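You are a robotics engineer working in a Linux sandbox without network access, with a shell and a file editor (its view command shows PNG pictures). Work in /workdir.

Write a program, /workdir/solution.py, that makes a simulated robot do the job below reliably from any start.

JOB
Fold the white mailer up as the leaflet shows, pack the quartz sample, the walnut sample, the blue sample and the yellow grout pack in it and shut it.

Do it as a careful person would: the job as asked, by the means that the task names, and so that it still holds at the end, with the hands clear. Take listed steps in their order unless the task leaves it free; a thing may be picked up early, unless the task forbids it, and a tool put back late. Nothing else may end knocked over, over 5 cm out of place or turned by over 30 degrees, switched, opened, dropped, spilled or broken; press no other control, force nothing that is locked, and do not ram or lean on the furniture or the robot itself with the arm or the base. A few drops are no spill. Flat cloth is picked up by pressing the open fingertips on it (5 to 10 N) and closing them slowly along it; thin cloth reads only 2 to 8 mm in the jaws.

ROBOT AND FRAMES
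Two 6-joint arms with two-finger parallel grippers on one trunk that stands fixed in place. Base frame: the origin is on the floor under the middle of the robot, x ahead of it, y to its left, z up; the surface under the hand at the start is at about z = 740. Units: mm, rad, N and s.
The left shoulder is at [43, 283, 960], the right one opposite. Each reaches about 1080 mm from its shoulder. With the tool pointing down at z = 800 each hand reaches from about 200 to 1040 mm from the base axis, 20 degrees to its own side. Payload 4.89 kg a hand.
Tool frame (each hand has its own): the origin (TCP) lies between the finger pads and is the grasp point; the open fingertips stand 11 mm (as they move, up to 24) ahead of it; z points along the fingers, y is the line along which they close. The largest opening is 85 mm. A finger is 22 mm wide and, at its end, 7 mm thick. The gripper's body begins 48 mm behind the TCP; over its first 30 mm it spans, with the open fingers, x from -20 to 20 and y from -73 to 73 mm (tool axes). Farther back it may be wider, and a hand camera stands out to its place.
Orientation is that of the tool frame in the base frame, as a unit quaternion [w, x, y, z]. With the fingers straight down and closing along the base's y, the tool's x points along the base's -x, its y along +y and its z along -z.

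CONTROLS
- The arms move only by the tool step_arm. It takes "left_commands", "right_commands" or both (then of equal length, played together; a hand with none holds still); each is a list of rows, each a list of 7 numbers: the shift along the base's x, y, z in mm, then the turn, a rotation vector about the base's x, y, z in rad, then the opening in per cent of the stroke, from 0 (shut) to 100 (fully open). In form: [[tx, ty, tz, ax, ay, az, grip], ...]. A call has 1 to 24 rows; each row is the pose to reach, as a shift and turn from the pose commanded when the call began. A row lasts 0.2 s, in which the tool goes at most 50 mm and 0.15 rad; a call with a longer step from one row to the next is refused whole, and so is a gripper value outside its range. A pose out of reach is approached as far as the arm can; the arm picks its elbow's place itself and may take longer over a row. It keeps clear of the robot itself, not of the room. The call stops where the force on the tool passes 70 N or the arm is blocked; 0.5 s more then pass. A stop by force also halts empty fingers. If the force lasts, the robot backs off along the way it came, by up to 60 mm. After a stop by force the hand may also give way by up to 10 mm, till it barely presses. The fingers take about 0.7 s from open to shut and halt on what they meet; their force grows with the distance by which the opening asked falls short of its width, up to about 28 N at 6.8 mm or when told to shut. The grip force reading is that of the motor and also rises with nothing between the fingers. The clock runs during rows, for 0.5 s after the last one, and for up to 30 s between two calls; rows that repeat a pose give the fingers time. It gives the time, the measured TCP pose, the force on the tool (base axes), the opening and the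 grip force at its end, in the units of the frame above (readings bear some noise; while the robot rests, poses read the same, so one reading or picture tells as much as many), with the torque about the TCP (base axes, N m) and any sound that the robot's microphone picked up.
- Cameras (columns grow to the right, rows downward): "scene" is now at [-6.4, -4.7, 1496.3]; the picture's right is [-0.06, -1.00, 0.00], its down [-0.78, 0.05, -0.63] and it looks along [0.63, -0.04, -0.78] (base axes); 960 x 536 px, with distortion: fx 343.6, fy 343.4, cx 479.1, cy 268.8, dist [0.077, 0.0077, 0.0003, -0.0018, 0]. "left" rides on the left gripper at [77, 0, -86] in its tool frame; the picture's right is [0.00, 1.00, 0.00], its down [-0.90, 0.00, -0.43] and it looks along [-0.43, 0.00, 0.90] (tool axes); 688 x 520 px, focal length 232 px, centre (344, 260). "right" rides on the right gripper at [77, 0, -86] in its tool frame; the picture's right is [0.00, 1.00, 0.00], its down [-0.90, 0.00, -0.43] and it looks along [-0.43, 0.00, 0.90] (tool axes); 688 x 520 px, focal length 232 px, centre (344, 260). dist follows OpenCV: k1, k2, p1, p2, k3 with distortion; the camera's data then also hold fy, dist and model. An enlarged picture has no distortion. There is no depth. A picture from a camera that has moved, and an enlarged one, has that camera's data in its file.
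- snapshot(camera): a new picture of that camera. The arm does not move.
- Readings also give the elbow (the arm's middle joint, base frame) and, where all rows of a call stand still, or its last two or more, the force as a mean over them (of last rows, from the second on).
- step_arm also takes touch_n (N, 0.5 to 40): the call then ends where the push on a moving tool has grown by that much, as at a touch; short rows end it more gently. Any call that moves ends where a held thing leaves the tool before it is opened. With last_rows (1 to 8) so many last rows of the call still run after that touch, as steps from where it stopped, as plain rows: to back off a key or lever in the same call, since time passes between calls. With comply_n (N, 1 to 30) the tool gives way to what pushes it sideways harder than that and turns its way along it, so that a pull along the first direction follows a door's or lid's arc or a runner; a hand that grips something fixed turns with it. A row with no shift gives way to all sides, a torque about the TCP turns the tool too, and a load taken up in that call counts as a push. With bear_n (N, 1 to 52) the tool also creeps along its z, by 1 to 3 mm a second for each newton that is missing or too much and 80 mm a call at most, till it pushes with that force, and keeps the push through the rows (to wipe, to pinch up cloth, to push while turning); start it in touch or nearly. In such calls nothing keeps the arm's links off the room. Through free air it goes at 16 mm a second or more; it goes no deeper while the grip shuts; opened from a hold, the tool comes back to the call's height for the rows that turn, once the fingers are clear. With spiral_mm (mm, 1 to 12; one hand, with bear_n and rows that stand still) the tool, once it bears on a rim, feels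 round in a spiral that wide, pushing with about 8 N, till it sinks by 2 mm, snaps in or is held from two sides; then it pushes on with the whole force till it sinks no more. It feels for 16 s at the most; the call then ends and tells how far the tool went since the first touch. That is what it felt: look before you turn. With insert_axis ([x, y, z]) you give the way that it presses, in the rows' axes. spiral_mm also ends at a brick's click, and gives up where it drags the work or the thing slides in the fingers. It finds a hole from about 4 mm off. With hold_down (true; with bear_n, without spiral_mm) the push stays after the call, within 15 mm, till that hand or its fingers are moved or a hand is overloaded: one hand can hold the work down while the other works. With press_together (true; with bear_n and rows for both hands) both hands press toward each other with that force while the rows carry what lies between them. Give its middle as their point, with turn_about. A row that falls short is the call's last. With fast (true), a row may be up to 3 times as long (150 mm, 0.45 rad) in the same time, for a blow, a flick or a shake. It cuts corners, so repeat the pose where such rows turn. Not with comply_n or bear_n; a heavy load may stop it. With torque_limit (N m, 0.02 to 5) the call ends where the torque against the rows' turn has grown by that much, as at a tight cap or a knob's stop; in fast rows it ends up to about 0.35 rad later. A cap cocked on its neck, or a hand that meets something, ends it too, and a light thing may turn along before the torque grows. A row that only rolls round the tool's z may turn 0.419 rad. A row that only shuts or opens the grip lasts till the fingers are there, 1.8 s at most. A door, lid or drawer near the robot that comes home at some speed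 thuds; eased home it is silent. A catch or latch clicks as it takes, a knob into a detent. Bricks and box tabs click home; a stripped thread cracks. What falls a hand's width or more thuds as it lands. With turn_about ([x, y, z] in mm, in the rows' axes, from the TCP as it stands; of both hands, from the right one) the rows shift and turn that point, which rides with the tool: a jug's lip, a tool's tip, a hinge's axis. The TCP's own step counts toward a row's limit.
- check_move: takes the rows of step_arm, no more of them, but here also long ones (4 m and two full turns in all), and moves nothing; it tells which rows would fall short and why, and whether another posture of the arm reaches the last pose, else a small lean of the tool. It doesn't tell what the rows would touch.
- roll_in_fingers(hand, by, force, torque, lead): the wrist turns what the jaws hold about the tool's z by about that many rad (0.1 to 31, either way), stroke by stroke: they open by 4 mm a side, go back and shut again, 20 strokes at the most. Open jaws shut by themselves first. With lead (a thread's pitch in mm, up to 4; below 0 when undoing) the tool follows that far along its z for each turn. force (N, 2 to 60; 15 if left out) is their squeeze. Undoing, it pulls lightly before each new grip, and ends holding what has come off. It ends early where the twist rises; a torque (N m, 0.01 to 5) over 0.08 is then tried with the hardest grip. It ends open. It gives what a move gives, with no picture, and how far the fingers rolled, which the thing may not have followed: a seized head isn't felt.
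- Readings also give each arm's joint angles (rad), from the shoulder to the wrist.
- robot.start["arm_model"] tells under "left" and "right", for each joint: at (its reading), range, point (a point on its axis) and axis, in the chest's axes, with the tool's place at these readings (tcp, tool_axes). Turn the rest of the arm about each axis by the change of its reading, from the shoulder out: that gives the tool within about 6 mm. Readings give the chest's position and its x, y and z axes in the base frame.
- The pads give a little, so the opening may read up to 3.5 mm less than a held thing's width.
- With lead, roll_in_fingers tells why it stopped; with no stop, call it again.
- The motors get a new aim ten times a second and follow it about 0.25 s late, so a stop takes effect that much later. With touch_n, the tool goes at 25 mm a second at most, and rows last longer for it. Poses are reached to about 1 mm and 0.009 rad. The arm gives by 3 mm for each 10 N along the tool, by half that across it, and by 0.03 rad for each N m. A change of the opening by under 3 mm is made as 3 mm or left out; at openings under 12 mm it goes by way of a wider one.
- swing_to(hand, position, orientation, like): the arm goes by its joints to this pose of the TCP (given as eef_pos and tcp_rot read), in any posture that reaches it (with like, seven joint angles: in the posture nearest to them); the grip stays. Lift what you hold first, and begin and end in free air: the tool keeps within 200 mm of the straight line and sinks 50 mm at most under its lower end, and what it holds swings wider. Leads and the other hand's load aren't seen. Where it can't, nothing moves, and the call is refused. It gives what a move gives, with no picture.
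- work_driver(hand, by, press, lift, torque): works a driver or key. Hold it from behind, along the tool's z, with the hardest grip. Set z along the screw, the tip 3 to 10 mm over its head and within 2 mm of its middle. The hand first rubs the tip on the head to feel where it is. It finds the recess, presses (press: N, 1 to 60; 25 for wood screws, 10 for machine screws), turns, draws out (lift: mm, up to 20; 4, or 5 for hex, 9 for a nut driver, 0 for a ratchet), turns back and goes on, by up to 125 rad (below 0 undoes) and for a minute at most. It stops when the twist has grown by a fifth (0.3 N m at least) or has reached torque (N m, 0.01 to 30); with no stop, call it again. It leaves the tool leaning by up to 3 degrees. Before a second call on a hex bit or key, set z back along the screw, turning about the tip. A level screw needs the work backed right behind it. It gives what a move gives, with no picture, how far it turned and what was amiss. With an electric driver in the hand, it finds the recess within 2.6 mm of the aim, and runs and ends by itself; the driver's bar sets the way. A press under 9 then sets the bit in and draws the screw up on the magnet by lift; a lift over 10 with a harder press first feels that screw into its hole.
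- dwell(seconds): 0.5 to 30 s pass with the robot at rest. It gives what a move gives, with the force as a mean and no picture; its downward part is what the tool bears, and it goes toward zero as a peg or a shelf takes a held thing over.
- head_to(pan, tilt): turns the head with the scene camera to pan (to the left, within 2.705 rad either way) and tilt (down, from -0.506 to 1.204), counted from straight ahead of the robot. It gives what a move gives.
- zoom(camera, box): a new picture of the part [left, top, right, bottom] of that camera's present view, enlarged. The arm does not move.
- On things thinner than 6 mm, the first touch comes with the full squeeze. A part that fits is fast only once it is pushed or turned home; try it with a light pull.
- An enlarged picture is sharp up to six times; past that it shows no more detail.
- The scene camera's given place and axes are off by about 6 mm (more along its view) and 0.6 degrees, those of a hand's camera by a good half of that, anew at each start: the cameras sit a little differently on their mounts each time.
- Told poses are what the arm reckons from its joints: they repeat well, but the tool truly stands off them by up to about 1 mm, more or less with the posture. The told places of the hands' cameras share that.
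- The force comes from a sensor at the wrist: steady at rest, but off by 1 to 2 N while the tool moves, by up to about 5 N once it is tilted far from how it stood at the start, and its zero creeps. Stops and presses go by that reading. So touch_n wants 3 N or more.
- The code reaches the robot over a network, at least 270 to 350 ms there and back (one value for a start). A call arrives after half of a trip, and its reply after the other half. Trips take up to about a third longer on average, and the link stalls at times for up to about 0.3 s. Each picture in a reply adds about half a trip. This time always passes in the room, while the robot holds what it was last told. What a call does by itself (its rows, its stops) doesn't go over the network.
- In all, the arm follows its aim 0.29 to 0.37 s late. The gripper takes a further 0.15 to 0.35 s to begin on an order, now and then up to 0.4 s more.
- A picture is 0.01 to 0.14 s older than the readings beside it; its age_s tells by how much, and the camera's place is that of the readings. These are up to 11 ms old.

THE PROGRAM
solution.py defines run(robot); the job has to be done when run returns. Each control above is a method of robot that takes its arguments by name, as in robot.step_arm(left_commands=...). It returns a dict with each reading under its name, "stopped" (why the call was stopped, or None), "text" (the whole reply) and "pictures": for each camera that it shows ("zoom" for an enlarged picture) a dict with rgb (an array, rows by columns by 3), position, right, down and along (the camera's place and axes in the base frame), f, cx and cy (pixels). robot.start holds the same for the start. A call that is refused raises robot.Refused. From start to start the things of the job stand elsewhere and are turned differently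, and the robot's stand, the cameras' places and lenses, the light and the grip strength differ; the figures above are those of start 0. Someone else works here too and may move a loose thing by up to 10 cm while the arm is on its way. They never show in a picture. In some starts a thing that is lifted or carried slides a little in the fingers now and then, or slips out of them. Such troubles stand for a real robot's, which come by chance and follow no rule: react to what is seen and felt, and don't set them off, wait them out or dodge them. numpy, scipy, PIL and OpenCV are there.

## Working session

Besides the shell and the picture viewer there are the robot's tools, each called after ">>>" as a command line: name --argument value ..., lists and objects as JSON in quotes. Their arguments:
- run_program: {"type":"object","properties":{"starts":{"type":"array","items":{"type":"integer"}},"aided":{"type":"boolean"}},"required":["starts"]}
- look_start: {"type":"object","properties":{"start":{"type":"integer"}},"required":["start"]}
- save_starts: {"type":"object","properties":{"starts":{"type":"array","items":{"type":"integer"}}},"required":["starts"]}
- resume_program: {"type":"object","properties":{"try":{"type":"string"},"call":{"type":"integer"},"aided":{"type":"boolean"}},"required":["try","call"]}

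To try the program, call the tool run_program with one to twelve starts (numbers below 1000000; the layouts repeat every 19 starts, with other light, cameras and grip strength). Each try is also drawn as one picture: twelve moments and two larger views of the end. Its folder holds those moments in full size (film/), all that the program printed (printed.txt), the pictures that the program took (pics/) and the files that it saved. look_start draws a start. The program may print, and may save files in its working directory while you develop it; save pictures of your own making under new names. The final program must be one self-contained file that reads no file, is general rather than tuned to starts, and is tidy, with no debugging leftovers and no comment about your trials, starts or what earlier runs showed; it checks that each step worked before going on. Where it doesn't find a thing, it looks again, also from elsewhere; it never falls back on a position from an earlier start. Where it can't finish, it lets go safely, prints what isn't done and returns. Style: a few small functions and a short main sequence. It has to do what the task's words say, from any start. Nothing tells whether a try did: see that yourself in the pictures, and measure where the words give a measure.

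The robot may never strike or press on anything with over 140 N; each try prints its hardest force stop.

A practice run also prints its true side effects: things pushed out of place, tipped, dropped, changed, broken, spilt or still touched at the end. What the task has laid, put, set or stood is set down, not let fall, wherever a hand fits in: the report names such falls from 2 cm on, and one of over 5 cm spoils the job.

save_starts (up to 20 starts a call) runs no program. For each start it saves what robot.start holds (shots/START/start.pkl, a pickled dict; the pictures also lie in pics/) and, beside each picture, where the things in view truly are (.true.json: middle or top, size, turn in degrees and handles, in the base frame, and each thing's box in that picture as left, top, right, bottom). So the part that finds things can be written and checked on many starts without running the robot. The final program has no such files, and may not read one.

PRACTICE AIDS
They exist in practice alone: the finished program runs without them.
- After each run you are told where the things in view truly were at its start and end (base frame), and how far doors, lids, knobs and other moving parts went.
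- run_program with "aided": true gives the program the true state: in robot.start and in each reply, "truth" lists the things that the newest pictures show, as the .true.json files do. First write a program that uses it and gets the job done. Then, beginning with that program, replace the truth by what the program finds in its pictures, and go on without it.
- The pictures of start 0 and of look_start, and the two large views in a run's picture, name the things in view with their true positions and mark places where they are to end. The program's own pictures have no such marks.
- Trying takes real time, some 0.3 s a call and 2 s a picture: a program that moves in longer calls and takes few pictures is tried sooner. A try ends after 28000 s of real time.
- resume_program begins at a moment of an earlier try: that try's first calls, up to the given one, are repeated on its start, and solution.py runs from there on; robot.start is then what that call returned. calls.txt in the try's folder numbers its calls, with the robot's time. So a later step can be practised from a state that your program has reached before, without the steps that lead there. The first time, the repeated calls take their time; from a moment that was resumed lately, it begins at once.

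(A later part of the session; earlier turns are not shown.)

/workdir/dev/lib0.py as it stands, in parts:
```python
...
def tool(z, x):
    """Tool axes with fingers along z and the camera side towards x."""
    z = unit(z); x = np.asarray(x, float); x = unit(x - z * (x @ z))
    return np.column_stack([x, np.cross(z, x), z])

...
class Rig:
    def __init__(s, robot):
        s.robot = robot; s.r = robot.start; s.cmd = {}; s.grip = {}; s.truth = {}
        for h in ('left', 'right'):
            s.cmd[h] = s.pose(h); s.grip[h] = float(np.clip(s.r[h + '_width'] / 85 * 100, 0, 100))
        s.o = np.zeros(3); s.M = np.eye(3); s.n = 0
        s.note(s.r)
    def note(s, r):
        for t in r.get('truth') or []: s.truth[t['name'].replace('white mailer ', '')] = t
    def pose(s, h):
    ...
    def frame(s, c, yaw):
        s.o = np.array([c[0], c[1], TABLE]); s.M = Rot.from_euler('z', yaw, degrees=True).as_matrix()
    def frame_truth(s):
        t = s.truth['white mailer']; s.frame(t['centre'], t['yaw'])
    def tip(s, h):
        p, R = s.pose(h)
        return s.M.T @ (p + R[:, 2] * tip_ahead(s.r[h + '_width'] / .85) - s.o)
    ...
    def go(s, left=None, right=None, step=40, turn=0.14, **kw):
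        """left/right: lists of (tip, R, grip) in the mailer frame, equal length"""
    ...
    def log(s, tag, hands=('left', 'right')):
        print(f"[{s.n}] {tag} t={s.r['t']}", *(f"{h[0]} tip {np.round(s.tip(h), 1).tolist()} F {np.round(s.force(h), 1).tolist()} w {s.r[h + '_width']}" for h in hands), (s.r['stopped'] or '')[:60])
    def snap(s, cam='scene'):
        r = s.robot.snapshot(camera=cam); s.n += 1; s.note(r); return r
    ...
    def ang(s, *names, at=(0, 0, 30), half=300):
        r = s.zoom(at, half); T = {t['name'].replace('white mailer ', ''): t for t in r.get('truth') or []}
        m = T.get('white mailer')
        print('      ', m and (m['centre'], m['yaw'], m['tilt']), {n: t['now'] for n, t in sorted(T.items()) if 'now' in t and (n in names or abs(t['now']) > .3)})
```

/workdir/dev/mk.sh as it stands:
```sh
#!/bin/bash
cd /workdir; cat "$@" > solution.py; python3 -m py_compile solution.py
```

>>> run_program --starts '[18]' --aided true

```text
start 18: the program ran to its end; ended at 29 s after 19 calls; force stops 0; side effects: wj mailer is still touched; picture: runs/006_start18/film.png
truly, at the start (base frame, mm): white mailer middle [591.0, 89.0, 741.0], turned -84.0 degrees; quartz sample middle [485.0, 438.0, 750.0], turned -131.0 degrees; white mailer inside top [595.0, 90.0, 743.0], turned -84.0 degrees; walnut sample middle [628.0, 419.0, 749.0], turned -26.0 degrees; blue sample middle [503.0, -355.0, 749.0], turned -10.0 degrees; yellow grout pack middle [637.0, -313.0, 749.0], turned -66.0 degrees; white mailer right inner wall middle [615.0, -133.0, 741.0], turned to 0.0 degrees (shut 90.0, open 0.0); white mailer right wall top middle [611.0, -94.0, 741.0], turned to 0.0 degrees (shut 90.0, open 0.0); white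 mailer left inner wall middle [567.0, 312.0, 741.0], turned to 0.0 degrees (shut 90.0, open 0.0); white mailer left back ear middle [678.0, 235.0, 741.0], turned to 0.0 degrees (shut 90.0, open 0.0); white mailer left wall top middle [571.0, 273.0, 741.0], turned to 0.0 degrees (shut 90.0, open 0.0); white mailer right outer wall middle [606.0, -55.0, 741.0], turned to -0.0 degrees (shut 90.0, open 0.0); white mailer left lid wing middle [782.0, 235.0, 741.0], turned to 0.0 degrees (shut 90.0, open 0.0); white mailer left outer wall middle [575.0, 234.0, 741.0], turned to -0.0 degrees (shut 90.0, open 0.0); white mailer right back ear middle [707.0, -34.0, 741.0], turned to 0.0 degrees (shut 90.0, open 0.0); white mailer right front ear middle [504.0, -56.0, 741.0], turned to -0.0 degrees (shut 90.0, open 0.0)
truly, at the end (base frame, mm): white mailer middle [593.0, 89.0, 741.0], turned -83.0 degrees; quartz sample middle [485.0, 438.0, 750.0], turned -131.0 degrees; white mailer inside top [597.0, 90.0, 743.0], turned -83.0 degrees; walnut sample middle [628.0, 419.0, 749.0], turned -26.0 degrees; blue sample middle [503.0, -355.0, 749.0], turned -10.0 degrees; yellow grout pack middle [637.0, -313.0, 749.0], turned -66.0 degrees; white mailer left outer wall middle [576.0, 233.0, 742.0], turned to 0.0 degrees (shut 90.0, open 0.0); white mailer front wall middle [491.0, 78.0, 742.0], turned to 0.1 degrees (shut 90.0, open 0.0); white mailer right front ear middle [507.0, -57.0, 742.0], turned to 0.0 degrees (shut 90.0, open 0.0); white mailer back wall middle [695.0, 101.0, 741.0], turned to 0.0 degrees (shut 90.0, open 0.0); white mailer left wall top middle [571.0, 273.0, 742.0], turned to -0.0 degrees (shut 90.0, open 0.0); white mailer left back ear middle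 [678.0, 235.0, 742.0], turned to 0.0 degrees (shut 90.0, open 0.0); white mailer left front ear middle [476.0, 212.0, 742.0], turned to -0.0 degrees (shut 90.0, open 0.0); white mailer left inner wall middle [567.0, 312.0, 742.0], turned to -0.0 degrees (shut 90.0, open 0.0); white mailer right outer wall middle [609.0, -55.0, 742.0], turned to 0.0 degrees (shut 90.0, open 0.0); white mailer right wall top middle [614.0, -94.0, 742.0], turned to -0.0 degrees (shut 90.0, open 0.0)
truly, parts that move: white mailer right inner wall turns from 90 (shut) to 0 (open) degrees: 0 at the start, 0 to 0 on the way, 0 at the end; white mailer right wall top turns from 90 (shut) to 0 (open) degrees: 0 at the start, 0 to 0 on the way, -0 at the end; white mailer left inner wall turns from 90 (shut) to 0 (open) degrees: 0 at the start, 0 to 0 on the way, -0 at the end; white mailer left back ear turns from 90 (shut) to 0 (open) degrees: 0 at the start, 0 to 0 on the way, 0 at the end; white mailer left wall top turns from 90 (shut) to 0 (open) degrees: 0 at the start, 0 to 0 on the way, -0 at the end; white mailer right outer wall turns from 90 (shut) to 0 (open) degrees: -0 at the start, -0 to -0 on the way, 0 at the end; white mailer left lid wing turns from 90 (shut) to 0 (open) degrees: 0 at the start, 0 to 0 on the way, 0 at the end; white mailer left outer wall turns from 90 (shut) to 0 (open) degrees: -0 at the start, -0 to -0 on the way, 0 at the end
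[3] hold t=7.7 l tip [-60.1, 0.6, 2.6] F [-5.1, -8.7, 36.2] w 85.7 r tip [59.9, -160.4, 15.6] F [0.1, -0.1, 0.1] w 0.0 
[4] touch t=10.2 l tip [-60.0, 0.7, 2.5] F [-5.5, -7.3, 41.3] w 86.0 r tip [59.7, -160.4, 0.7] F [0.4, -0.0, 0.1] w 0.0 stopped in row 8 (right hand): the force on the tool changed
[5] press t=12.8 l tip [-59.6, 0.8, 2.3] F [-4.9, -5.4, 40.1] w 86.0 r tip [60.0, -149.5, 0.6] F [0.7, -10.4, 4.0] w 0.0 
[6] lift 3 t=14.2 r tip [60.4, -148.9, 2.0] F [0.8, -8.3, -0.8] w 0.0 
       ([592.0, 89.0, 741.0], -84.0, 0) {'front wall': 1.2}
[8] lift 6 t=16.2 r tip [60.3, -148.6, 5.4] F [0.7, -7.7, -1.5] w 0.0 
       ([592.0, 89.0, 741.0], -83.0, 0) {'front wall': 3.8}
[10] lift 10 t=18.3 r tip [60.6, -148.1, 9.6] F [0.7, -9.3, -1.5] w 0.0 
       ([592.0, 89.0, 741.0], -83.0, 0) {'front wall': 7.1}
[12] lift 15 t=20.3 r tip [60.4, -146.8, 15.8] F [0.9, -9.2, -1.5] w 0.0 
       ([592.0, 89.0, 741.0], -83.0, 0) {'front wall': 11.5}
[14] lift 20 t=23.1 r tip [60.3, -140.8, 22.7] F [0.3, -0.1, -0.6] w 0.0 
       ([593.0, 89.0, 741.0], -83.0, 0) {'front wall': 0.1}
[16] lift 30 t=25.6 r tip [60.0, -135.1, 33.1] F [0.1, -0.7, -0.6] w 0.0 
       ([593.0, 89.0, 741.0], -83.0, 0) {'front wall': 0.1}
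[18] off t=27.9 r tip [60.2, -154.5, 32.2] F [-0.2, 0.0, 0.1] w 0.0 
       ([593.0, 89.0, 741.0], -83.0, 0) {'front wall': 0.1}
```

```bash
cd /workdir; cat > dev/e2.py <<'EOF'

def run(robot):
    g = Rig(robot); g.frame_truth()
    DN = (0, 0, -1)
    RL = tool(DN, (0, 1, 0)); RR = tool(DN, (0, -1, 0))
    g.go(left=[((-10, 35, 100), RL, 100), ((-10, 35, 15), RL, 100)], right=[((200, -160, 200), RR, 0), ((25, -160, 100), RR, 0), ((25, -160, 15), RR, 0)]); g.log('above')
    g.go(left=[((-10, 35, -10), RL, 100)], step=3, touch_n=4)
    g.go(left=[(g.tip('left'), RL, 100)] * 3, bear_n=45, hold_down=True); g.log('hold')
    g.go(right=[((25, -160, -10), RR, 0)], step=3, touch_n=4); g.log('touch')
    z = g.tip('right')[2] - .3
    v = -150.3
    P = 10
    g.go(right=[((25, v + P, z), RR, 0)], step=2); g.log('press')
    r = -66.5 - (v + P + 11)
    def arc(a): 
        a = np.radians(a); return ((25, -66.5 - r * np.cos(a) - 11, z + (r+5) * np.sin(a)), RR, 0)
    for a in (6, 12, 18, 24, 30, 36, 42, 50):
        g.go(right=[arc(a-3), arc(a)], step=4); g.log('lift %d' % a, ['right']); g.ang('front wall', at=(0, -100, 20), half=200)
    # let go of the edge, then sweep it up from outside
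    p = g.tip('right')
    g.go(right=[(p + (0, -30, 0), RR, 0)], step=5); g.log('off', ['right']); g.ang('front wall', at=(0, -100, 20), half=200)
EOF
dev/mk.sh dev/lib0.py dev/e2.py
```

```text
(no output)
```

>>> run_program --starts '[18]' --aided true

```text
start 18: the program ran to its end; ended at 38 s after 24 calls; force stops 1, the hardest at 70 N; side effects: wj mailer is still touched; picture: runs/007_start18/film.png
truly, at the start (base frame, mm): white mailer middle [591.0, 89.0, 741.0], turned -84.0 degrees; quartz sample middle [485.0, 438.0, 750.0], turned -131.0 degrees; white mailer inside top [595.0, 90.0, 743.0], turned -84.0 degrees; walnut sample middle [628.0, 419.0, 749.0], turned -26.0 degrees; blue sample middle [503.0, -355.0, 749.0], turned -10.0 degrees; yellow grout pack middle [637.0, -313.0, 749.0], turned -66.0 degrees; white mailer right inner wall middle [615.0, -133.0, 741.0], turned to 0.0 degrees (shut 90.0, open 0.0); white mailer right wall top middle [611.0, -94.0, 741.0], turned to 0.0 degrees (shut 90.0, open 0.0); white mailer left inner wall middle [567.0, 312.0, 741.0], turned to 0.0 degrees (shut 90.0, open 0.0); white mailer left back ear middle [678.0, 235.0, 741.0], turned to 0.0 degrees (shut 90.0, open 0.0); white mailer left wall top middle [571.0, 273.0, 741.0], turned to 0.0 degrees (shut 90.0, open 0.0); white mailer right outer wall middle [606.0, -55.0, 741.0], turned to -0.0 degrees (shut 90.0, open 0.0); white mailer left lid wing middle [782.0, 235.0, 741.0], turned to 0.0 degrees (shut 90.0, open 0.0); white mailer left outer wall middle [575.0, 234.0, 741.0], turned to -0.0 degrees (shut 90.0, open 0.0); white mailer right back ear middle [707.0, -34.0, 741.0], turned to 0.0 degrees (shut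 90.0, open 0.0); white mailer right front ear middle [504.0, -56.0, 741.0], turned to -0.0 degrees (shut 90.0, open 0.0)
truly, at the end (base frame, mm): white mailer middle [596.0, 90.0, 741.0], turned -83.0 degrees; quartz sample middle [485.0, 438.0, 750.0], turned -131.0 degrees; white mailer inside top [600.0, 90.0, 743.0], turned -83.0 degrees; walnut sample middle [628.0, 419.0, 749.0], turned -26.0 degrees; blue sample middle [503.0, -355.0, 749.0], turned -10.0 degrees; yellow grout pack middle [637.0, -313.0, 749.0], turned -66.0 degrees; white mailer back wall middle [699.0, 102.0, 741.0], turned to -0.0 degrees (shut 90.0, open 0.0); white mailer front wall middle [494.0, 78.0, 742.0], turned to 0.1 degrees (shut 90.0, open 0.0); white mailer left outer wall middle [580.0, 234.0, 742.0], turned to 0.0 degrees (shut 90.0, open 0.0); white mailer right front ear middle [511.0, -56.0, 742.0], turned to 0.0 degrees (shut 90.0, open 0.0); white mailer left back ear middle [682.0, 236.0, 742.0], turned to 0.0 degrees (shut 90.0, open 0.0); white mailer right outer wall middle [613.0, -54.0, 742.0], turned to 0.0 degrees (shut 90.0, open 0.0); white mailer right back ear middle [713.0, -33.0, 742.0], turned to 0.0 degrees (shut 90.0, open 0.0); white mailer lid middle [800.0, 113.0, 742.0], turned to 0.0 degrees (shut 90.0, open 0.0); white mailer left wall top middle [575.0, 273.0, 742.0], turned to 0.0 degrees (shut 90.0, open 0.0); white mailer left front ear middle [480.0, 212.0, 742.0], turned to 0.0 degrees (shut 90.0, open 0.0)
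truly, parts that move: white mailer right inner wall turns from 90 (shut) to 0 (open) degrees: 0 at the start, 0 to 0 on the way, 0 at the end; white mailer right wall top turns from 90 (shut) to 0 (open) degrees: 0 at the start, 0 to 0 on the way, 0 at the end; white mailer left inner wall turns from 90 (shut) to 0 (open) degrees: 0 at the start, 0 to 0 on the way, 0 at the end; white mailer left back ear turns from 90 (shut) to 0 (open) degrees: 0 at the start, 0 to 0 on the way, 0 at the end; white mailer left wall top turns from 90 (shut) to 0 (open) degrees: 0 at the start, 0 to 0 on the way, 0 at the end; white mailer right outer wall turns from 90 (shut) to 0 (open) degrees: -0 at the start, -0 to -0 on the way, 0 at the end; white mailer left lid wing turns from 90 (shut) to 0 (open) degrees: 0 at the start, 0 to 0 on the way, 0 at the end; white mailer left outer wall turns from 90 (shut) to 0 (open) degrees: -0 at the start, -0 to -0 on the way, 0 at the end
[2] above t=8.2 l tip [-10.0, 35.4, 15.0] F [0.1, -0.4, 0.5] w 85.3 r tip [24.4, -159.2, 15.2] F [0.2, 0.4, -0.1] w 0.0 
[4] hold t=12.1 l tip [-9.5, 35.2, 2.2] F [-3.1, -9.7, 39.4] w 85.7 r tip [24.5, -160.3, 15.9] F [0.4, -0.3, -0.1] w 0.0 
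[5] touch t=14.5 l tip [-9.5, 35.3, 2.2] F [-3.8, -11.1, 44.3] w 85.7 r tip [24.5, -160.4, 0.4] F [0.6, -0.9, 2.2] w 0.0 stopped in row 8 (right hand): the force on the tool changed
[6] press t=17.8 l tip [-9.0, 38.2, 1.8] F [-2.4, -2.4, 43.2] w 86.4 r tip [25.4, -147.1, 0.8] F [2.5, -20.3, 5.6] w 0.0 
[7] lift 6 t=19.2 r tip [25.5, -145.3, 0.7] F [0.8, 0.1, 1.7] w 0.0 stopped in row 2 (left hand): the force on the tool passed i
       ([596.0, 90.0, 741.0], -83.0, 0) {'front wall': 0.0}
[9] lift 12 t=21.6 r tip [25.2, -140.1, 13.6] F [-0.3, 0.1, -0.2] w 0.0 
       ([596.0, 90.0, 741.0], -83.0, 0) {'front wall': 0.1}
[11] lift 18 t=23.5 r tip [25.2, -138.2, 20.7] F [0.2, -0.0, -0.2] w 0.0 
       ([596.0, 90.0, 741.0], -83.0, 0) {'front wall': 0.1}
[13] lift 24 t=25.6 r tip [24.9, -135.5, 27.2] F [0.1, -0.2, -0.3] w 0.0 
       ([596.0, 90.0, 741.0], -83.0, 0) {'front wall': 0.1}
[15] lift 30 t=27.5 r tip [24.8, -132.8, 33.6] F [0.6, -0.2, -0.4] w 0.0 
       ([596.0, 90.0, 741.0], -83.0, 0) {'front wall': 0.1}
[17] lift 36 t=29.5 r tip [24.4, -129.0, 39.6] F [0.5, -0.4, -0.8] w 0.0 
       ([596.0, 90.0, 741.0], -83.0, 0) {'front wall': 0.1}
[19] lift 42 t=31.5 r tip [25.2, -125.1, 45.5] F [0.3, -0.2, -0.4] w 0.0 
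       ([596.0, 90.0, 741.0], -83.0, 0) {'front wall': 0.1}
[21] lift 50 t=33.7 r tip [24.6, -118.5, 51.3] F [-0.0, -0.2, -0.3] w 0.0 
       ([596.0, 90.0, 741.0], -83.0, 0) {'front wall': 0.1}
[23] off t=36.8 r tip [24.3, -149.4, 50.8] F [-0.2, 0.4, -0.3] w 0.0 
       ([596.0, 90.0, 741.0], -83.0, 0) {'front wall': 0.1}
```

```bash
cd /workdir; cat > dev/e2.py <<'EOF'

def run(robot):
    g = Rig(robot); g.frame_truth()
    DN = (0, 0, -1)
    RL = tool(DN, (-1, 0, 0))
    def pad(u, v, z, lean=3):
        # outer finger's pad corner at (u, v, z)
        a = np.radians(lean); R = tool((0, np.sin(a), -np.cos(a)), (1, 0, 0))
        return (np.array([u, v, z]) + 42.5 * np.array([0, np.cos(a), np.sin(a)]), R, 100)
    g.go(left=[((-75, -10, 100), RL, 100), ((-75, -10, 15), RL, 100)], right=[pad(200, -150, 200), pad(60, -150, 100), pad(60, -150, 15)]); g.log('above')
    g.go(left=[((-75, -10, -10), RL, 100)], step=3, touch_n=4)
    g.go(left=[(g.tip('left'), RL, 100)] * 3, bear_n=30, hold_down=True); g.log('hold')
    g.go(right=[pad(60, -150, -10)], step=3, touch_n=4); g.log('touch')
    z = g.tip('right')[2] - 42.5 * np.sin(np.radians(3)) - .2
    P = 5
    g.go(right=[pad(60, -139.3 + P, z)], step=2); g.log('press')
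    def arc(a): 
        a = np.radians(a); return pad(60, -66.5 - (73 - P) * np.cos(a), z + 73 * np.sin(a))
    for a in (6, 12, 18, 24, 30, 36, 42, 50):
        g.go(right=[arc(a-3), arc(a)], step=4); g.log('lift %d' % a, ['right']); g.ang('front wall', at=(0, -100, 20), half=200)
    p = g.tip('right')
    g.go(right=[(p + (0, -30, 0), pad(0,0,0)[1], 100)], step=5); g.log('off', ['right']); g.ang('front wall', at=(0, -100, 20), half=200)
EOF
dev/mk.sh dev/lib0.py dev/e2.py
```

```text
(no output)
```

>>> run_program --starts '[18]' --aided true

```text
start 18: the program ran to its end; ended at 33 s after 23 calls; force stops 0; side effects: wj mailer is still touched; picture: runs/008_start18/film.png
truly, at the start (base frame, mm): white mailer middle [591.0, 89.0, 741.0], turned -84.0 degrees; quartz sample middle [485.0, 438.0, 750.0], turned -131.0 degrees; white mailer inside top [595.0, 90.0, 743.0], turned -84.0 degrees; walnut sample middle [628.0, 419.0, 749.0], turned -26.0 degrees; blue sample middle [503.0, -355.0, 749.0], turned -10.0 degrees; yellow grout pack middle [637.0, -313.0, 749.0], turned -66.0 degrees; white mailer right inner wall middle [615.0, -133.0, 741.0], turned to 0.0 degrees (shut 90.0, open 0.0); white mailer right wall top middle [611.0, -94.0, 741.0], turned to 0.0 degrees (shut 90.0, open 0.0); white mailer left inner wall middle [567.0, 312.0, 741.0], turned to 0.0 degrees (shut 90.0, open 0.0); white mailer left back ear middle [678.0, 235.0, 741.0], turned to 0.0 degrees (shut 90.0, open 0.0); white mailer left wall top middle [571.0, 273.0, 741.0], turned to 0.0 degrees (shut 90.0, open 0.0); white mailer right outer wall middle [606.0, -55.0, 741.0], turned to -0.0 degrees (shut 90.0, open 0.0); white mailer left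 lid wing middle [782.0, 235.0, 741.0], turned to 0.0 degrees (shut 90.0, open 0.0); white mailer left outer wall middle [575.0, 234.0, 741.0], turned to -0.0 degrees (shut 90.0, open 0.0); white mailer right back ear middle [707.0, -34.0, 741.0], turned to 0.0 degrees (shut 90.0, open 0.0); white mailer right front ear middle [504.0, -56.0, 741.0], turned to -0.0 degrees (shut 90.0, open 0.0)
truly, at the end (base frame, mm): white mailer middle [592.0, 89.0, 741.0], turned -83.0 degrees; quartz sample middle [485.0, 438.0, 750.0], turned -131.0 degrees; white mailer inside top [596.0, 90.0, 743.0], turned -83.0 degrees; walnut sample middle [628.0, 419.0, 749.0], turned -26.0 degrees; blue sample middle [503.0, -355.0, 749.0], turned -10.0 degrees; yellow grout pack middle [637.0, -313.0, 749.0], turned -66.0 degrees; white mailer left outer wall middle [576.0, 234.0, 741.0], turned to 0.0 degrees (shut 90.0, open 0.0); white mailer front wall middle [490.0, 78.0, 742.0], turned to 0.2 degrees (shut 90.0, open 0.0); white mailer right front ear middle [507.0, -56.0, 742.0], turned to -0.0 degrees (shut 90.0, open 0.0); white mailer left wall top middle [571.0, 273.0, 742.0], turned to -0.0 degrees (shut 90.0, open 0.0); white mailer left front ear middle [476.0, 212.0, 742.0], turned to -0.0 degrees (shut 90.0, open 0.0); white mailer left back ear middle [678.0, 235.0, 742.0], turned to 0.0 degrees (shut 90.0, open 0.0); white mailer back wall middle [695.0, 101.0, 741.0], turned to -0.0 degrees (shut 90.0, open 0.0); white mailer right outer wall middle [609.0, -55.0, 742.0], turned to 0.0 degrees (shut 90.0, open 0.0); white mailer left inner wall middle [567.0, 312.0, 742.0], turned to -0.0 degrees (shut 90.0, open 0.0); white mailer right wall top middle [613.0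, -94.0, 742.0], turned to -0.0 degrees (shut 90.0, open 0.0)
truly, parts that move: white mailer right inner wall turns from 90 (shut) to 0 (open) degrees: 0 at the start, 0 to 0 on the way, 0 at the end; white mailer right wall top turns from 90 (shut) to 0 (open) degrees: 0 at the start, 0 to 0 on the way, -0 at the end; white mailer left inner wall turns from 90 (shut) to 0 (open) degrees: 0 at the start, 0 to 0 on the way, -0 at the end; white mailer left back ear turns from 90 (shut) to 0 (open) degrees: 0 at the start, 0 to 0 on the way, 0 at the end; white mailer left wall top turns from 90 (shut) to 0 (open) degrees: 0 at the start, 0 to 0 on the way, -0 at the end; white mailer right outer wall turns from 90 (shut) to 0 (open) degrees: -0 at the start, -0 to -0 on the way, 0 at the end; white mailer left lid wing turns from 90 (shut) to 0 (open) degrees: 0 at the start, 0 to 0 on the way, 0 at the end; white mailer left outer wall turns from 90 (shut) to 0 (open) degrees: -0 at the start, -0 to -0 on the way, 0 at the end
[1] above t=5.0 l tip [-75.7, -10.1, 15.4] F [-0.1, 0.2, 0.3] w 85.3 r tip [59.8, -107.2, 17.0] F [0.3, 0.1, 0.4] w 85.3 
[3] hold t=9.0 l tip [-75.6, -9.3, 2.6] F [-4.0, -7.5, 29.6] w 85.7 r tip [59.8, -107.8, 17.4] F [0.1, 0.3, 0.2] w 85.3 
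[4] touch t=11.4 l tip [-75.6, -9.3, 2.5] F [-4.3, -5.4, 31.9] w 85.7 r tip [59.7, -107.4, 3.0] F [0.5, 0.8, 0.1] w 85.3 stopped in row 8 (right hand): the force on the tool changed
[5] press t=14.0 l tip [-75.5, -9.0, 2.6] F [-4.2, -3.8, 30.9] w 85.7 r tip [60.0, -95.7, 2.3] F [1.7, -8.2, 2.0] w 85.3 
[6] lift 6 t=15.5 r tip [60.5, -94.4, 9.0] F [0.9, -5.6, -1.3] w 85.3 
       ([592.0, 90.0, 741.0], -83.0, 0) {'front wall': 5.0}
[8] lift 12 t=17.5 r tip [60.5, -93.4, 15.5] F [0.2, -6.5, -1.8] w 85.3 
       ([592.0, 90.0, 741.0], -83.0, 0) {'front wall': 10.3}
[10] lift 18 t=19.4 r tip [60.4, -89.0, 24.8] F [0.1, -0.1, -0.2] w 85.3 
       ([592.0, 90.0, 741.0], -83.0, 0) {'front wall': 0.2}
[12] lift 24 t=21.4 r tip [60.1, -86.9, 32.3] F [0.1, -0.0, -0.3] w 85.3 
       ([592.0, 90.0, 741.0], -83.0, 0) {'front wall': 0.2}
[14] lift 30 t=23.4 r tip [60.2, -83.2, 38.8] F [-0.1, 0.1, 0.2] w 85.3 
       ([592.0, 90.0, 741.0], -83.0, 0) {'front wall': 0.2}
[16] lift 36 t=25.4 r tip [59.9, -79.4, 45.4] F [-0.1, -0.5, -0.1] w 85.3 
       ([592.0, 90.0, 741.0], -83.0, 0) {'front wall': 0.2}
[18] lift 42 t=27.3 r tip [59.5, -75.1, 51.6] F [0.2, -0.0, -0.5] w 85.3 
       ([592.0, 89.0, 741.0], -83.0, 0) {'front wall': 0.2}
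[20] lift 50 t=29.6 r tip [60.3, -68.0, 58.0] F [0.3, -0.0, -0.1] w 85.3 
       ([592.0, 89.0, 741.0], -83.0, 0) {'front wall': 0.2}
[22] off t=32.5 r tip [60.6, -98.0, 57.6] F [-0.1, 0.3, -0.3] w 85.3 
       ([592.0, 89.0, 741.0], -83.0, 0) {'front wall': 0.2}
```

```bash
cd /workdir; cat > dev/e2.py <<'EOF'

def run(robot):
    g = Rig(robot); g.frame_truth()
    DN = (0, 0, -1)
    RL = tool(DN, (-1, 0, 0))
    def pad(u, v, z, lean=3):
        a = np.radians(lean); R = tool((0, np.sin(a), -np.cos(a)), (1, 0, 0))
        return (np.array([u, v, z]) + 42.5 * np.array([0, np.cos(a), np.sin(a)]), R, 100)
    g.go(left=[((-75, -10, 100), RL, 100), ((-75, -10, 15), RL, 100)], right=[pad(200, -150, 200), pad(60, -150, 100), pad(60, -150, 15)]); g.log('above')
    g.go(left=[((-75, -10, -10), RL, 100)], step=3, touch_n=4)
    g.go(left=[(g.tip('left'), RL, 100)] * 3, bear_n=30, hold_down=True); g.log('hold')
    g.go(right=[pad(60, -150, -10)], step=3, touch_n=4); g.log('touch')
    z = g.tip('right')[2] - 42.5 * np.sin(np.radians(3)) - .2
    def arc(a, P): 
        a = np.radians(a); return pad(60, -66.5 - (73 - P) * np.cos(a), z + 73 * np.sin(a))
    g.go(right=[arc(0, 8)], step=2); g.log('press')
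    for a, P in ((4, 8), (8, 8), (12, 8), (15, 8), (18, 8), (14, 8), (10, 7), (7, 5), (5, 3), (5, -4)):
        g.go(right=[arc(a, P)], step=2); g.log('lift %d' % a, ['right']); g.ang('front wall', at=(0, -100, 20), half=200)
EOF
dev/mk.sh dev/lib0.py dev/e2.py
```

```text
(no output)
```

>>> resume_program --try "008_start18" --call 1 --aided true

```text
start 18: the program crashed; ended at 20 s after 6 calls; force stops 0; side effects: wj mailer is still touched; wj mailer front is still touched; picture: runs/009_start18/film.png
truly, at the start (base frame, mm): white mailer middle [591.0, 89.0, 741.0], turned -84.0 degrees; quartz sample middle [485.0, 438.0, 750.0], turned -131.0 degrees; white mailer inside top [595.0, 90.0, 743.0], turned -84.0 degrees; walnut sample middle [628.0, 419.0, 749.0], turned -26.0 degrees; blue sample middle [503.0, -355.0, 749.0], turned -10.0 degrees; yellow grout pack middle [637.0, -313.0, 749.0], turned -66.0 degrees; white mailer right inner wall middle [615.0, -133.0, 741.0], turned to 0.0 degrees (shut 90.0, open 0.0); white mailer right wall top middle [611.0, -94.0, 741.0], turned to 0.0 degrees (shut 90.0, open 0.0); white mailer left inner wall middle [567.0, 312.0, 741.0], turned to 0.0 degrees (shut 90.0, open 0.0); white mailer left back ear middle [678.0, 235.0, 741.0], turned to 0.0 degrees (shut 90.0, open 0.0); white mailer left wall top middle [571.0, 273.0, 741.0], turned to 0.0 degrees (shut 90.0, open 0.0); white mailer right outer wall middle [606.0, -55.0, 741.0], turned to -0.0 degrees (shut 90.0, open 0.0); white mailer left lid wing middle [782.0, 235.0, 741.0], turned to 0.0 degrees (shut 90.0, open 0.0); white mailer left outer wall middle [575.0, 234.0, 741.0], turned to -0.0 degrees (shut 90.0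, open 0.0); white mailer right back ear middle [707.0, -34.0, 741.0], turned to 0.0 degrees (shut 90.0, open 0.0); white mailer right front ear middle [504.0, -56.0, 741.0], turned to -0.0 degrees (shut 90.0, open 0.0)
truly, at the end (base frame, mm): white mailer middle [594.0, 90.0, 741.0], turned -83.0 degrees; quartz sample middle [485.0, 438.0, 750.0], turned -131.0 degrees; white mailer inside top [598.0, 91.0, 743.0], turned -83.0 degrees; walnut sample middle [628.0, 419.0, 749.0], turned -26.0 degrees; blue sample middle [503.0, -355.0, 749.0], turned -10.0 degrees; yellow grout pack middle [637.0, -313.0, 749.0], turned -66.0 degrees; white mailer front wall middle [492.0, 77.0, 743.0], turned to 2.9 degrees (shut 90.0, open 0.0); white mailer left outer wall middle [576.0, 234.0, 742.0], turned to 0.0 degrees (shut 90.0, open 0.0); white mailer right front ear middle [510.0, -57.0, 743.0], turned to 0.0 degrees (shut 90.0, open 0.0); white mailer left front ear middle [476.0, 212.0, 743.0], turned to 0.0 degrees (shut 90.0, open 0.0); white mailer left wall top middle [571.0, 274.0, 742.0], turned to -0.0 degrees (shut 90.0, open 0.0); white mailer left back ear middle [678.0, 237.0, 742.0], turned to 0.0 degrees (shut 90.0, open 0.0); white mailer right outer wall middle [612.0, -54.0, 742.0], turned to 0.0 degrees (shut 90.0, open 0.0); white mailer back wall middle [696.0, 103.0, 741.0], turned to -0.0 degrees (shut 90.0, open 0.0); white mailer left inner wall middle [566.0, 312.0, 742.0], turned to -0.0 degrees (shut 90.0, open 0.0); white mailer right wall top middle [617.0, -93.0, 742.0], turned to 0.0 degrees (shut 90.0, open 0.0)
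truly, parts that move: white mailer right inner wall turns from 90 (shut) to 0 (open) degrees: 0 at the start, 0 to 0 on the way, 0 at the end; white mailer right wall top turns from 90 (shut) to 0 (open) degrees: 0 at the start, 0 to 0 on the way, 0 at the end; white mailer left inner wall turns from 90 (shut) to 0 (open) degrees: 0 at the start, 0 to 0 on the way, -0 at the end; white mailer left back ear turns from 90 (shut) to 0 (open) degrees: 0 at the start, 0 to 0 on the way, 0 at the end; white mailer left wall top turns from 90 (shut) to 0 (open) degrees: 0 at the start, 0 to 0 on the way, -0 at the end; white mailer right outer wall turns from 90 (shut) to 0 (open) degrees: -0 at the start, -0 to -0 on the way, 0 at the end; white mailer left lid wing turns from 90 (shut) to 0 (open) degrees: 0 at the start, 0 to 0 on the way, 0 at the end; white mailer left outer wall turns from 90 (shut) to 0 (open) degrees: -0 at the start, -0 to -0 on the way, 0 at the end
[1] above t=8.8 l tip [-74.7, -9.8, 14.2] F [0.1, -0.0, 0.4] w 85.3 r tip [59.6, -107.6, 18.2] F [0.4, -0.0, 0.3] w 85.3 
[3] hold t=12.6 l tip [-74.4, -9.4, 2.4] F [-3.3, -5.0, 26.6] w 85.7 r tip [59.9, -108.2, 17.7] F [0.2, 0.3, 0.1] w 85.3 
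[4] touch t=15.0 l tip [-74.4, -9.4, 2.4] F [-3.8, -3.8, 29.2] w 85.7 r tip [59.8, -108.6, 2.8] F [0.5, -0.1, 0.2] w 85.3 stopped in row 8 (right hand): the force on the tool changed
[5] press t=18.0 l tip [-74.5, -8.7, 2.2] F [-3.5, -1.9, 28.3] w 85.7 r tip [60.8, -93.0, 2.3] F [3.9, -11.7, 3.4] w 85.7 
[6] lift 4 t=19.7 r tip [61.2, -91.9, 6.2] F [3.9, -8.2, -0.9] w 85.7 
Traceback (most recent call last):
  File "solution.py", line 101, in run
    g.go(right=[arc(a, P)], step=2); g.log('lift %d' % a, ['right']); g.ang('front wall', at=(0, -100, 20), half=200)
                                                                      ~~~~~^^^^^^^^^^^^^^^^^^^^^^^^^^^^^^^^^^^^^^^^^^
  File "solution.py", line 81, in ang
    r = s.zoom(at, half); T = {t['name'].replace('white mailer ', ''): t for t in r.get('truth') or []}
  File "solution.py", line 72, in zoom
    p = s.robot.start['pictures']['scene'] if not hasattr(s, 'scene') else s.scene
        ~~~~~~~~~~~~~~~~~~~~~~~~~^^^^^^^^^
KeyError: 'scene'
```

```bash
cd /workdir; python3 - <<'EOF'
s=open('dev/lib0.py').read()
s=s.replace("        p = s.robot.start['pictures']['scene'] if not hasattr(s, 'scene') else s.scene\n","        p = s.scene\n")
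s=s.replace("        s.note(s.r)\n    def note","        s.note(s.r)\n        s.scene = (s.r['pictures'] if 'scene' in s.r['pictures'] else s.snap()['pictures'])['scene']\n    def note")
open('dev/lib0.py','w').write(s)
s=open('dev/e2.py').read()
s=s.replace("RL = tool(DN, (-1, 0, 0))","RL = tool((0.3,-0.3,-1), (-1, 1, 0))").replace("(-75, -10,","(-25, 25,").replace("pad(60,","pad(25,")
open('dev/e2.py','w').write(s)
EOF
dev/mk.sh dev/lib0.py dev/e2.py
```

```text
(no output)
```

>>> run_program --starts '[18]' --aided true

```text
start 18: the program ran to its end; ended at 38 s after 26 calls; force stops 0; side effects: wj mailer is still touched; picture: runs/010_start18/film.png
truly, at the start (base frame, mm): white mailer middle [591.0, 89.0, 741.0], turned -84.0 degrees; quartz sample middle [485.0, 438.0, 750.0], turned -131.0 degrees; white mailer inside top [595.0, 90.0, 743.0], turned -84.0 degrees; walnut sample middle [628.0, 419.0, 749.0], turned -26.0 degrees; blue sample middle [503.0, -355.0, 749.0], turned -10.0 degrees; yellow grout pack middle [637.0, -313.0, 749.0], turned -66.0 degrees; white mailer right inner wall middle [615.0, -133.0, 741.0], turned to 0.0 degrees (shut 90.0, open 0.0); white mailer right wall top middle [611.0, -94.0, 741.0], turned to 0.0 degrees (shut 90.0, open 0.0); white mailer left inner wall middle [567.0, 312.0, 741.0], turned to 0.0 degrees (shut 90.0, open 0.0); white mailer left back ear middle [678.0, 235.0, 741.0], turned to 0.0 degrees (shut 90.0, open 0.0); white mailer left wall top middle [571.0, 273.0, 741.0], turned to 0.0 degrees (shut 90.0, open 0.0); white mailer right outer wall middle [606.0, -55.0, 741.0], turned to -0.0 degrees (shut 90.0, open 0.0); white mailer left lid wing middle [782.0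, 235.0, 741.0], turned to 0.0 degrees (shut 90.0, open 0.0); white mailer left outer wall middle [575.0, 234.0, 741.0], turned to -0.0 degrees (shut 90.0, open 0.0); white mailer right back ear middle [707.0, -34.0, 741.0], turned to 0.0 degrees (shut 90.0, open 0.0); white mailer right front ear middle [504.0, -56.0, 741.0], turned to -0.0 degrees (shut 90.0, open 0.0)
truly, at the end (base frame, mm): white mailer middle [594.0, 89.0, 741.0], turned -83.0 degrees; quartz sample middle [485.0, 438.0, 750.0], turned -131.0 degrees; white mailer inside top [598.0, 89.0, 743.0], turned -83.0 degrees; walnut sample middle [628.0, 419.0, 749.0], turned -26.0 degrees; yellow grout pack middle [637.0, -313.0, 749.0], turned -66.0 degrees; white mailer front wall middle [492.0, 77.0, 744.0], turned to 4.1 degrees (shut 90.0, open 0.0); white mailer back wall middle [697.0, 100.0, 741.0], turned to 0.0 degrees (shut 90.0, open 0.0); white mailer right front ear middle [509.0, -57.0, 744.0], turned to 0.0 degrees (shut 90.0, open 0.0); white mailer left outer wall middle [577.0, 233.0, 742.0], turned to 0.0 degrees (shut 90.0, open 0.0); white mailer left back ear middle [680.0, 234.0, 742.0], turned to 0.0 degrees (shut 90.0, open 0.0); white mailer left front ear middle [478.0, 211.0, 744.0], turned to 0.0 degrees (shut 90.0, open 0.0); white mailer left wall top middle [573.0, 272.0, 742.0], turned to -0.0 degrees (shut 90.0, open 0.0); white mailer right outer wall middle [611.0, -55.0, 741.0], turned to 0.0 degrees (shut 90.0, open 0.0); white mailer right back ear middle [711.0, -34.0, 742.0], turned to 0.0 degrees (shut 90.0, open 0.0); white mailer lid middle [797.0, 112.0, 742.0], turned to 0.0 degrees (shut 90.0, open 0.0); white mailer right wall top middle [615.0,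 -95.0, 742.0], turned to 0.0 degrees (shut 90.0, open 0.0)
truly, parts that move: white mailer right inner wall turns from 90 (shut) to 0 (open) degrees: 0 at the start, 0 to 0 on the way, 0 at the end; white mailer right wall top turns from 90 (shut) to 0 (open) degrees: 0 at the start, 0 to 0 on the way, 0 at the end; white mailer left inner wall turns from 90 (shut) to 0 (open) degrees: 0 at the start, 0 to 0 on the way, 0 at the end; white mailer left back ear turns from 90 (shut) to 0 (open) degrees: 0 at the start, 0 to 0 on the way, 0 at the end; white mailer left wall top turns from 90 (shut) to 0 (open) degrees: 0 at the start, 0 to 0 on the way, -0 at the end; white mailer right outer wall turns from 90 (shut) to 0 (open) degrees: -0 at the start, -0 to -0 on the way, 0 at the end; white mailer left lid wing turns from 90 (shut) to 0 (open) degrees: 0 at the start, 0 to 0 on the way, 0 at the end; white mailer left outer wall turns from 90 (shut) to 0 (open) degrees: -0 at the start, -0 to -0 on the way, 0 at the end
[2] above t=7.2 l tip [-25.2, 24.8, 15.3] F [-1.2, -0.1, 0.6] w 85.3 r tip [24.7, -107.3, 17.5] F [0.2, 0.3, 0.5] w 85.3 
[4] hold t=11.0 l tip [-25.0, 24.7, 6.4] F [-10.0, 2.0, 26.8] w 85.7 r tip [24.9, -107.7, 17.3] F [0.1, 0.1, 0.2] w 85.3 
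[5] touch t=13.3 l tip [-25.0, 24.7, 6.4] F [-10.1, 1.1, 29.4] w 85.7 r tip [24.4, -108.4, 2.7] F [0.2, -0.1, 0.2] w 85.3 stopped in row 8 (right hand): the force on the tool changed
[6] press t=16.5 l tip [-24.2, 25.7, 6.1] F [-10.0, 4.9, 28.5] w 86.0 r tip [26.2, -94.4, 2.1] F [1.9, -16.0, 3.3] w 85.7 
[7] lift 4 t=18.1 r tip [26.7, -93.3, 5.4] F [3.6, -14.8, 0.0] w 85.7 
       ([594.0, 89.0, 741.0], -83.0, 0) {'front wall': 2.5}
[9] lift 8 t=20.3 r tip [26.8, -92.7, 10.6] F [3.7, -14.5, -0.5] w 85.7 
       ([594.0, 89.0, 741.0], -83.0, 0) {'front wall': 6.7}
[11] lift 12 t=22.4 r tip [26.8, -92.2, 15.2] F [4.1, -14.5, -0.4] w 85.7 
       ([594.0, 89.0, 741.0], -83.0, 0) {'front wall': 10.3}
[13] lift 15 t=24.5 r tip [27.0, -91.1, 18.9] F [4.4, -14.7, -0.5] w 85.7 
       ([594.0, 89.0, 741.0], -83.0, 0) {'front wall': 13.2}
[15] lift 18 t=26.5 r tip [26.8, -90.1, 23.1] F [3.8, -13.3, -0.7] w 85.7 
       ([594.0, 89.0, 741.0], -83.0, 0) {'front wall': 16.6}
[17] lift 14 t=28.6 r tip [26.8, -90.9, 19.3] F [4.1, -12.6, 0.9] w 85.7 
       ([594.0, 89.0, 741.0], -83.0, 0) {'front wall': 13.5}
[19] lift 10 t=30.8 r tip [26.9, -92.0, 14.1] F [4.0, -11.9, 1.3] w 85.7 
       ([594.0, 89.0, 741.0], -83.0, 0) {'front wall': 9.3}
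[21] lift 7 t=33.1 r tip [26.8, -92.7, 11.0] F [2.8, -5.7, 0.2] w 85.3 
       ([594.0, 89.0, 741.0], -83.0, 0) {'front wall': 6.6}
[23] lift 5 t=35.2 r tip [24.9, -93.3, 8.5] F [0.0, -1.9, -0.3] w 85.3 
       ([594.0, 89.0, 741.0], -83.0, 0) {'front wall': 4.2}
[25] lift 5 t=37.6 r tip [25.2, -99.8, 8.7] F [0.2, 0.1, 0.1] w 85.3 
       ([594.0, 89.0, 741.0], -83.0, 0) {'front wall': 4.1}
```

```bash
cd /workdir; cat > dev/e3.py <<'EOF'

def run(robot):
    g = Rig(robot); g.frame((594, 89), -83.3)
    def pad(u, v, z, lean=3, grip=100):
        a = np.radians(lean); R = tool((0, np.sin(a), -np.cos(a)), (1, 0, 0))
        return (np.array([u, v, z]) + (42.5 if grip else 7) * np.array([0, np.cos(a), np.sin(a)]), R, grip)
    g.go(right=[pad(25, -146, 6, 20), pad(25, -146, 3, 20)], step=4); g.log('low', ['right'])
    def edge(a, s=10, lean=20, grip=100, off=0):
        a = np.radians(a); l = np.radians(lean)
        return pad(25, -66.5 - 73 * np.cos(a) + s * np.sin(l) - 1.5 * np.sin(a) - off, max(3, 1.5 + 73 * np.sin(a) - s * np.cos(l)), lean, grip)
    def face(a, r=60, lean=10):
        a = np.radians(a)
        return pad(25, -66.5 - r * np.cos(a) - 1.5 * np.sin(a), 1.5 + r * np.sin(a) - 1.5 * np.cos(a), lean, 0)
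    g.go(right=[pad(25, -137, 3, 20), edge(10)], step=2); g.log('under', ['right']); g.ang('front wall', half=200)
    for a in (20, 30, 45, 30, 20, 10):
        g.go(right=[edge(a)], step=4); g.log('a %d' % a, ['right']); g.ang('front wall', half=200)
    g.go(right=[edge(10, off=20), edge(10, off=20, grip=0), edge(10, grip=0), edge(25, grip=0), edge(40, grip=0), edge(55, grip=0)], step=6)
    g.log('55', ['right']); g.ang('front wall', half=200)
    for seq in ([70], [80, 90], [80], [70], [60], [50, 40, 30], [50, 70, 90, 100, 110], [120, 130], [120, 110, 100, 90], [80, 70, 60, 50]):
        g.go(right=[face(a) if a > 75 else edge(a, grip=0, lean=10) for a in seq], step=6); g.log('a %d' % seq[-1], ['right']); g.ang('front wall', half=200)
EOF
dev/mk.sh dev/lib0.py dev/e3.py
```

```text
(no output)
```

>>> resume_program --try "010_start18" --call 25 --aided true

```text
start 18: the program ran to its end; ended at 96 s after 39 calls; force stops 0; side effects: wj mailer is still touched; picture: runs/011_start18/film.png
truly, at the start (base frame, mm): white mailer middle [591.0, 89.0, 741.0], turned -84.0 degrees; quartz sample middle [485.0, 438.0, 750.0], turned -131.0 degrees; white mailer inside top [595.0, 90.0, 743.0], turned -84.0 degrees; walnut sample middle [628.0, 419.0, 749.0], turned -26.0 degrees; blue sample middle [503.0, -355.0, 749.0], turned -10.0 degrees; yellow grout pack middle [637.0, -313.0, 749.0], turned -66.0 degrees; white mailer right inner wall middle [615.0, -133.0, 741.0], turned to 0.0 degrees (shut 90.0, open 0.0); white mailer right wall top middle [611.0, -94.0, 741.0], turned to 0.0 degrees (shut 90.0, open 0.0); white mailer left inner wall middle [567.0, 312.0, 741.0], turned to 0.0 degrees (shut 90.0, open 0.0); white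 mailer left back ear middle [678.0, 235.0, 741.0], turned to 0.0 degrees (shut 90.0, open 0.0); white mailer left wall top middle [571.0, 273.0, 741.0], turned to 0.0 degrees (shut 90.0, open 0.0); white mailer right outer wall middle [606.0, -55.0, 741.0], turned to -0.0 degrees (shut 90.0, open 0.0); white mailer left lid wing middle [782.0, 235.0, 741.0], turned to 0.0 degrees (shut 90.0, open 0.0); white mailer left outer wall middle [575.0, 234.0, 741.0], turned to -0.0 degrees (shut 90.0, open 0.0); white mailer right back ear middle [707.0, -34.0, 741.0], turned to 0.0 degrees (shut 90.0, open 0.0); white mailer right front ear middle [504.0, -56.0, 741.0], turned to -0.0 degrees (shut 90.0, open 0.0)
truly, at the end (base frame, mm): white mailer middle [604.0, 89.0, 741.0], turned -82.0 degrees; quartz sample middle [485.0, 438.0, 750.0], turned -131.0 degrees; white mailer inside top [608.0, 89.0, 743.0], turned -82.0 degrees; walnut sample middle [628.0, 419.0, 749.0], turned -26.0 degrees; blue sample middle [503.0, -355.0, 749.0], turned -10.0 degrees; yellow grout pack middle [637.0, -313.0, 749.0], turned -66.0 degrees; white mailer front wall middle [524.0, 77.0, 775.0], turned to 66.6 degrees (shut 90.0, open 0.0); white mailer back wall middle [707.0, 103.0, 742.0], turned to 0.0 degrees (shut 90.0, open 0.0); white mailer left outer wall middle [584.0, 232.0, 742.0], turned to 0.0 degrees (shut 90.0, open 0.0); white mailer right front ear middle [544.0, -56.0, 774.0], turned to 0.0 degrees (shut 90.0, open 0.0); white mailer left back ear middle [686.0, 237.0, 742.0], turned to 0.1 degrees (shut 90.0, open 0.0); white mailer left front ear middle [506.0, 211.0, 774.0], turned to 0.0 degrees (shut 90.0, open 0.0); white mailer left wall top middle [578.0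, 272.0, 742.0], turned to -0.0 degrees (shut 90.0, open 0.0); white mailer right outer wall middle [625.0, -55.0, 742.0], turned to 0.1 degrees (shut 90.0, open 0.0); white mailer right back ear middle [724.0, -31.0, 742.0], turned to 0.1 degrees (shut 90.0, open 0.0); white mailer lid middle [807.0, 118.0, 742.0], turned to -0.0 degrees (shut 90.0, open 0.0)
truly, parts that move: white mailer right inner wall turns from 90 (shut) to 0 (open) degrees: 0 at the start, 0 to 0 on the way, 0 at the end; white mailer right wall top turns from 90 (shut) to 0 (open) degrees: 0 at the start, 0 to 0 on the way, 0 at the end; white mailer left inner wall turns from 90 (shut) to 0 (open) degrees: 0 at the start, 0 to 0 on the way, 0 at the end; white mailer left back ear turns from 90 (shut) to 0 (open) degrees: 0 at the start, 0 to 0.1 on the way, 0.1 at the end; white mailer left wall top turns from 90 (shut) to 0 (open) degrees: 0 at the start, 0 to 0 on the way, -0 at the end; white mailer right outer wall turns from 90 (shut) to 0 (open) degrees: -0 at the start, -0 to 0.1 on the way, 0.1 at the end; white mailer left lid wing turns from 90 (shut) to 0 (open) degrees: 0 at the start, 0 to 0 on the way, 0 at the end; white mailer left outer wall turns from 90 (shut) to 0 (open) degrees: -0 at the start, -0 to -0 on the way, 0 at the end
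[2] low t=40.3 r tip [25.1, -106.3, 17.9] F [0.4, 0.2, 1.1] w 85.3 
[3] under t=42.8 r tip [24.9, -97.9, 18.6] F [0.3, -6.0, 0.3] w 85.3 
       ([594.0, 88.0, 741.0], -83.0, 0) {'front wall': 5.0}
[5] a 20 t=45.3 r tip [24.9, -96.0, 30.2] F [0.7, -9.0, -0.7] w 85.7 
       ([594.0, 88.0, 741.0], -83.0, 0) {'front wall': 14.5}
[7] a 30 t=47.7 r tip [24.9, -91.5, 42.4] F [2.0, -12.4, 1.4] w 85.7 
       ([594.0, 88.0, 741.0], -83.0, 0) {'front wall': 25.1}
[9] a 45 t=50.3 r tip [24.5, -79.0, 58.5] F [-0.2, -7.9, 2.5] w 85.7 
       ([594.0, 88.0, 741.0], -83.0, 0) {'front wall': 42.1}
[11] a 30 t=52.9 r tip [24.5, -88.0, 43.6] F [0.5, -2.3, 1.6] w 85.3 
       ([594.0, 88.0, 741.0], -83.0, 0) {'front wall': 28.9}
[13] a 20 t=55.2 r tip [24.6, -92.4, 31.9] F [0.6, -0.3, 1.2] w 85.3 
       ([594.0, 88.0, 741.0], -83.0, 0) {'front wall': 19.7}
[15] a 10 t=57.6 r tip [24.3, -95.4, 19.7] F [0.5, 0.6, 1.2] w 85.3 
       ([594.0, 88.0, 741.0], -83.0, 0) {'front wall': 19.0}
[18] 55 t=65.8 r tip [25.4, -101.1, 54.6] F [2.8, -4.7, 1.9] w 0.0 
       ([604.0, 89.0, 741.0], -83.0, 0) {'front wall': 61.5}
[20] a 70 t=68.2 r tip [24.6, -86.0, 62.2] F [-0.4, -3.8, 2.4] w 0.0 
       ([604.0, 89.0, 741.0], -83.0, 0) {'front wall': 76.3}
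[22] a 90 t=70.8 r tip [24.2, -62.4, 63.0] F [-1.2, -2.9, 0.3] w 0.0 
       ([604.0, 89.0, 741.0], -83.0, 0) {'front wall': 95.1}
[24] a 80 t=72.8 r tip [25.0, -72.1, 62.1] F [0.5, -1.9, 1.9] w 0.0 
       ([604.0, 89.0, 741.0], -83.0, 0) {'front wall': 87.5}
[26] a 70 t=74.9 r tip [25.2, -84.1, 61.9] F [0.4, -0.8, 0.2] w 0.0 
       ([604.0, 89.0, 741.0], -83.0, 0) {'front wall': 77.8}
[28] a 60 t=77.1 r tip [24.9, -95.6, 56.6] F [0.5, -1.4, 1.6] w 0.0 
       ([603.0, 89.0, 741.0], -83.0, 0) {'front wall': 68.4}
[30] a 30 t=80.4 r tip [25.4, -121.7, 30.1] F [0.3, 0.5, 0.5] w 0.0 
       ([603.0, 89.0, 741.0], -83.0, 0) {'front wall': 48.3}
[32] a 110 t=85.6 r tip [24.6, -41.1, 59.8] F [0.2, -3.2, 0.0] w 0.0 
       ([603.0, 89.0, 741.0], -83.0, 0) {'front wall': 112.6}
[34] a 130 t=88.0 r tip [25.0, -27.8, 55.1] F [3.7, -22.7, 14.7] w 0.0 
       ([604.0, 89.0, 741.0], -82.0, 0) {'front wall': 122.7}
[36] a 90 t=91.2 r tip [24.7, -61.0, 62.7] F [0.6, -0.3, 0.1] w 0.0 
       ([604.0, 89.0, 741.0], -82.0, 0) {'front wall': 95.0}
[38] a 50 t=95.0 r tip [25.2, -106.0, 49.2] F [0.3, 0.1, 0.8] w 0.0 
       ([604.0, 89.0, 741.0], -82.0, 0) {'front wall': 66.6}
```

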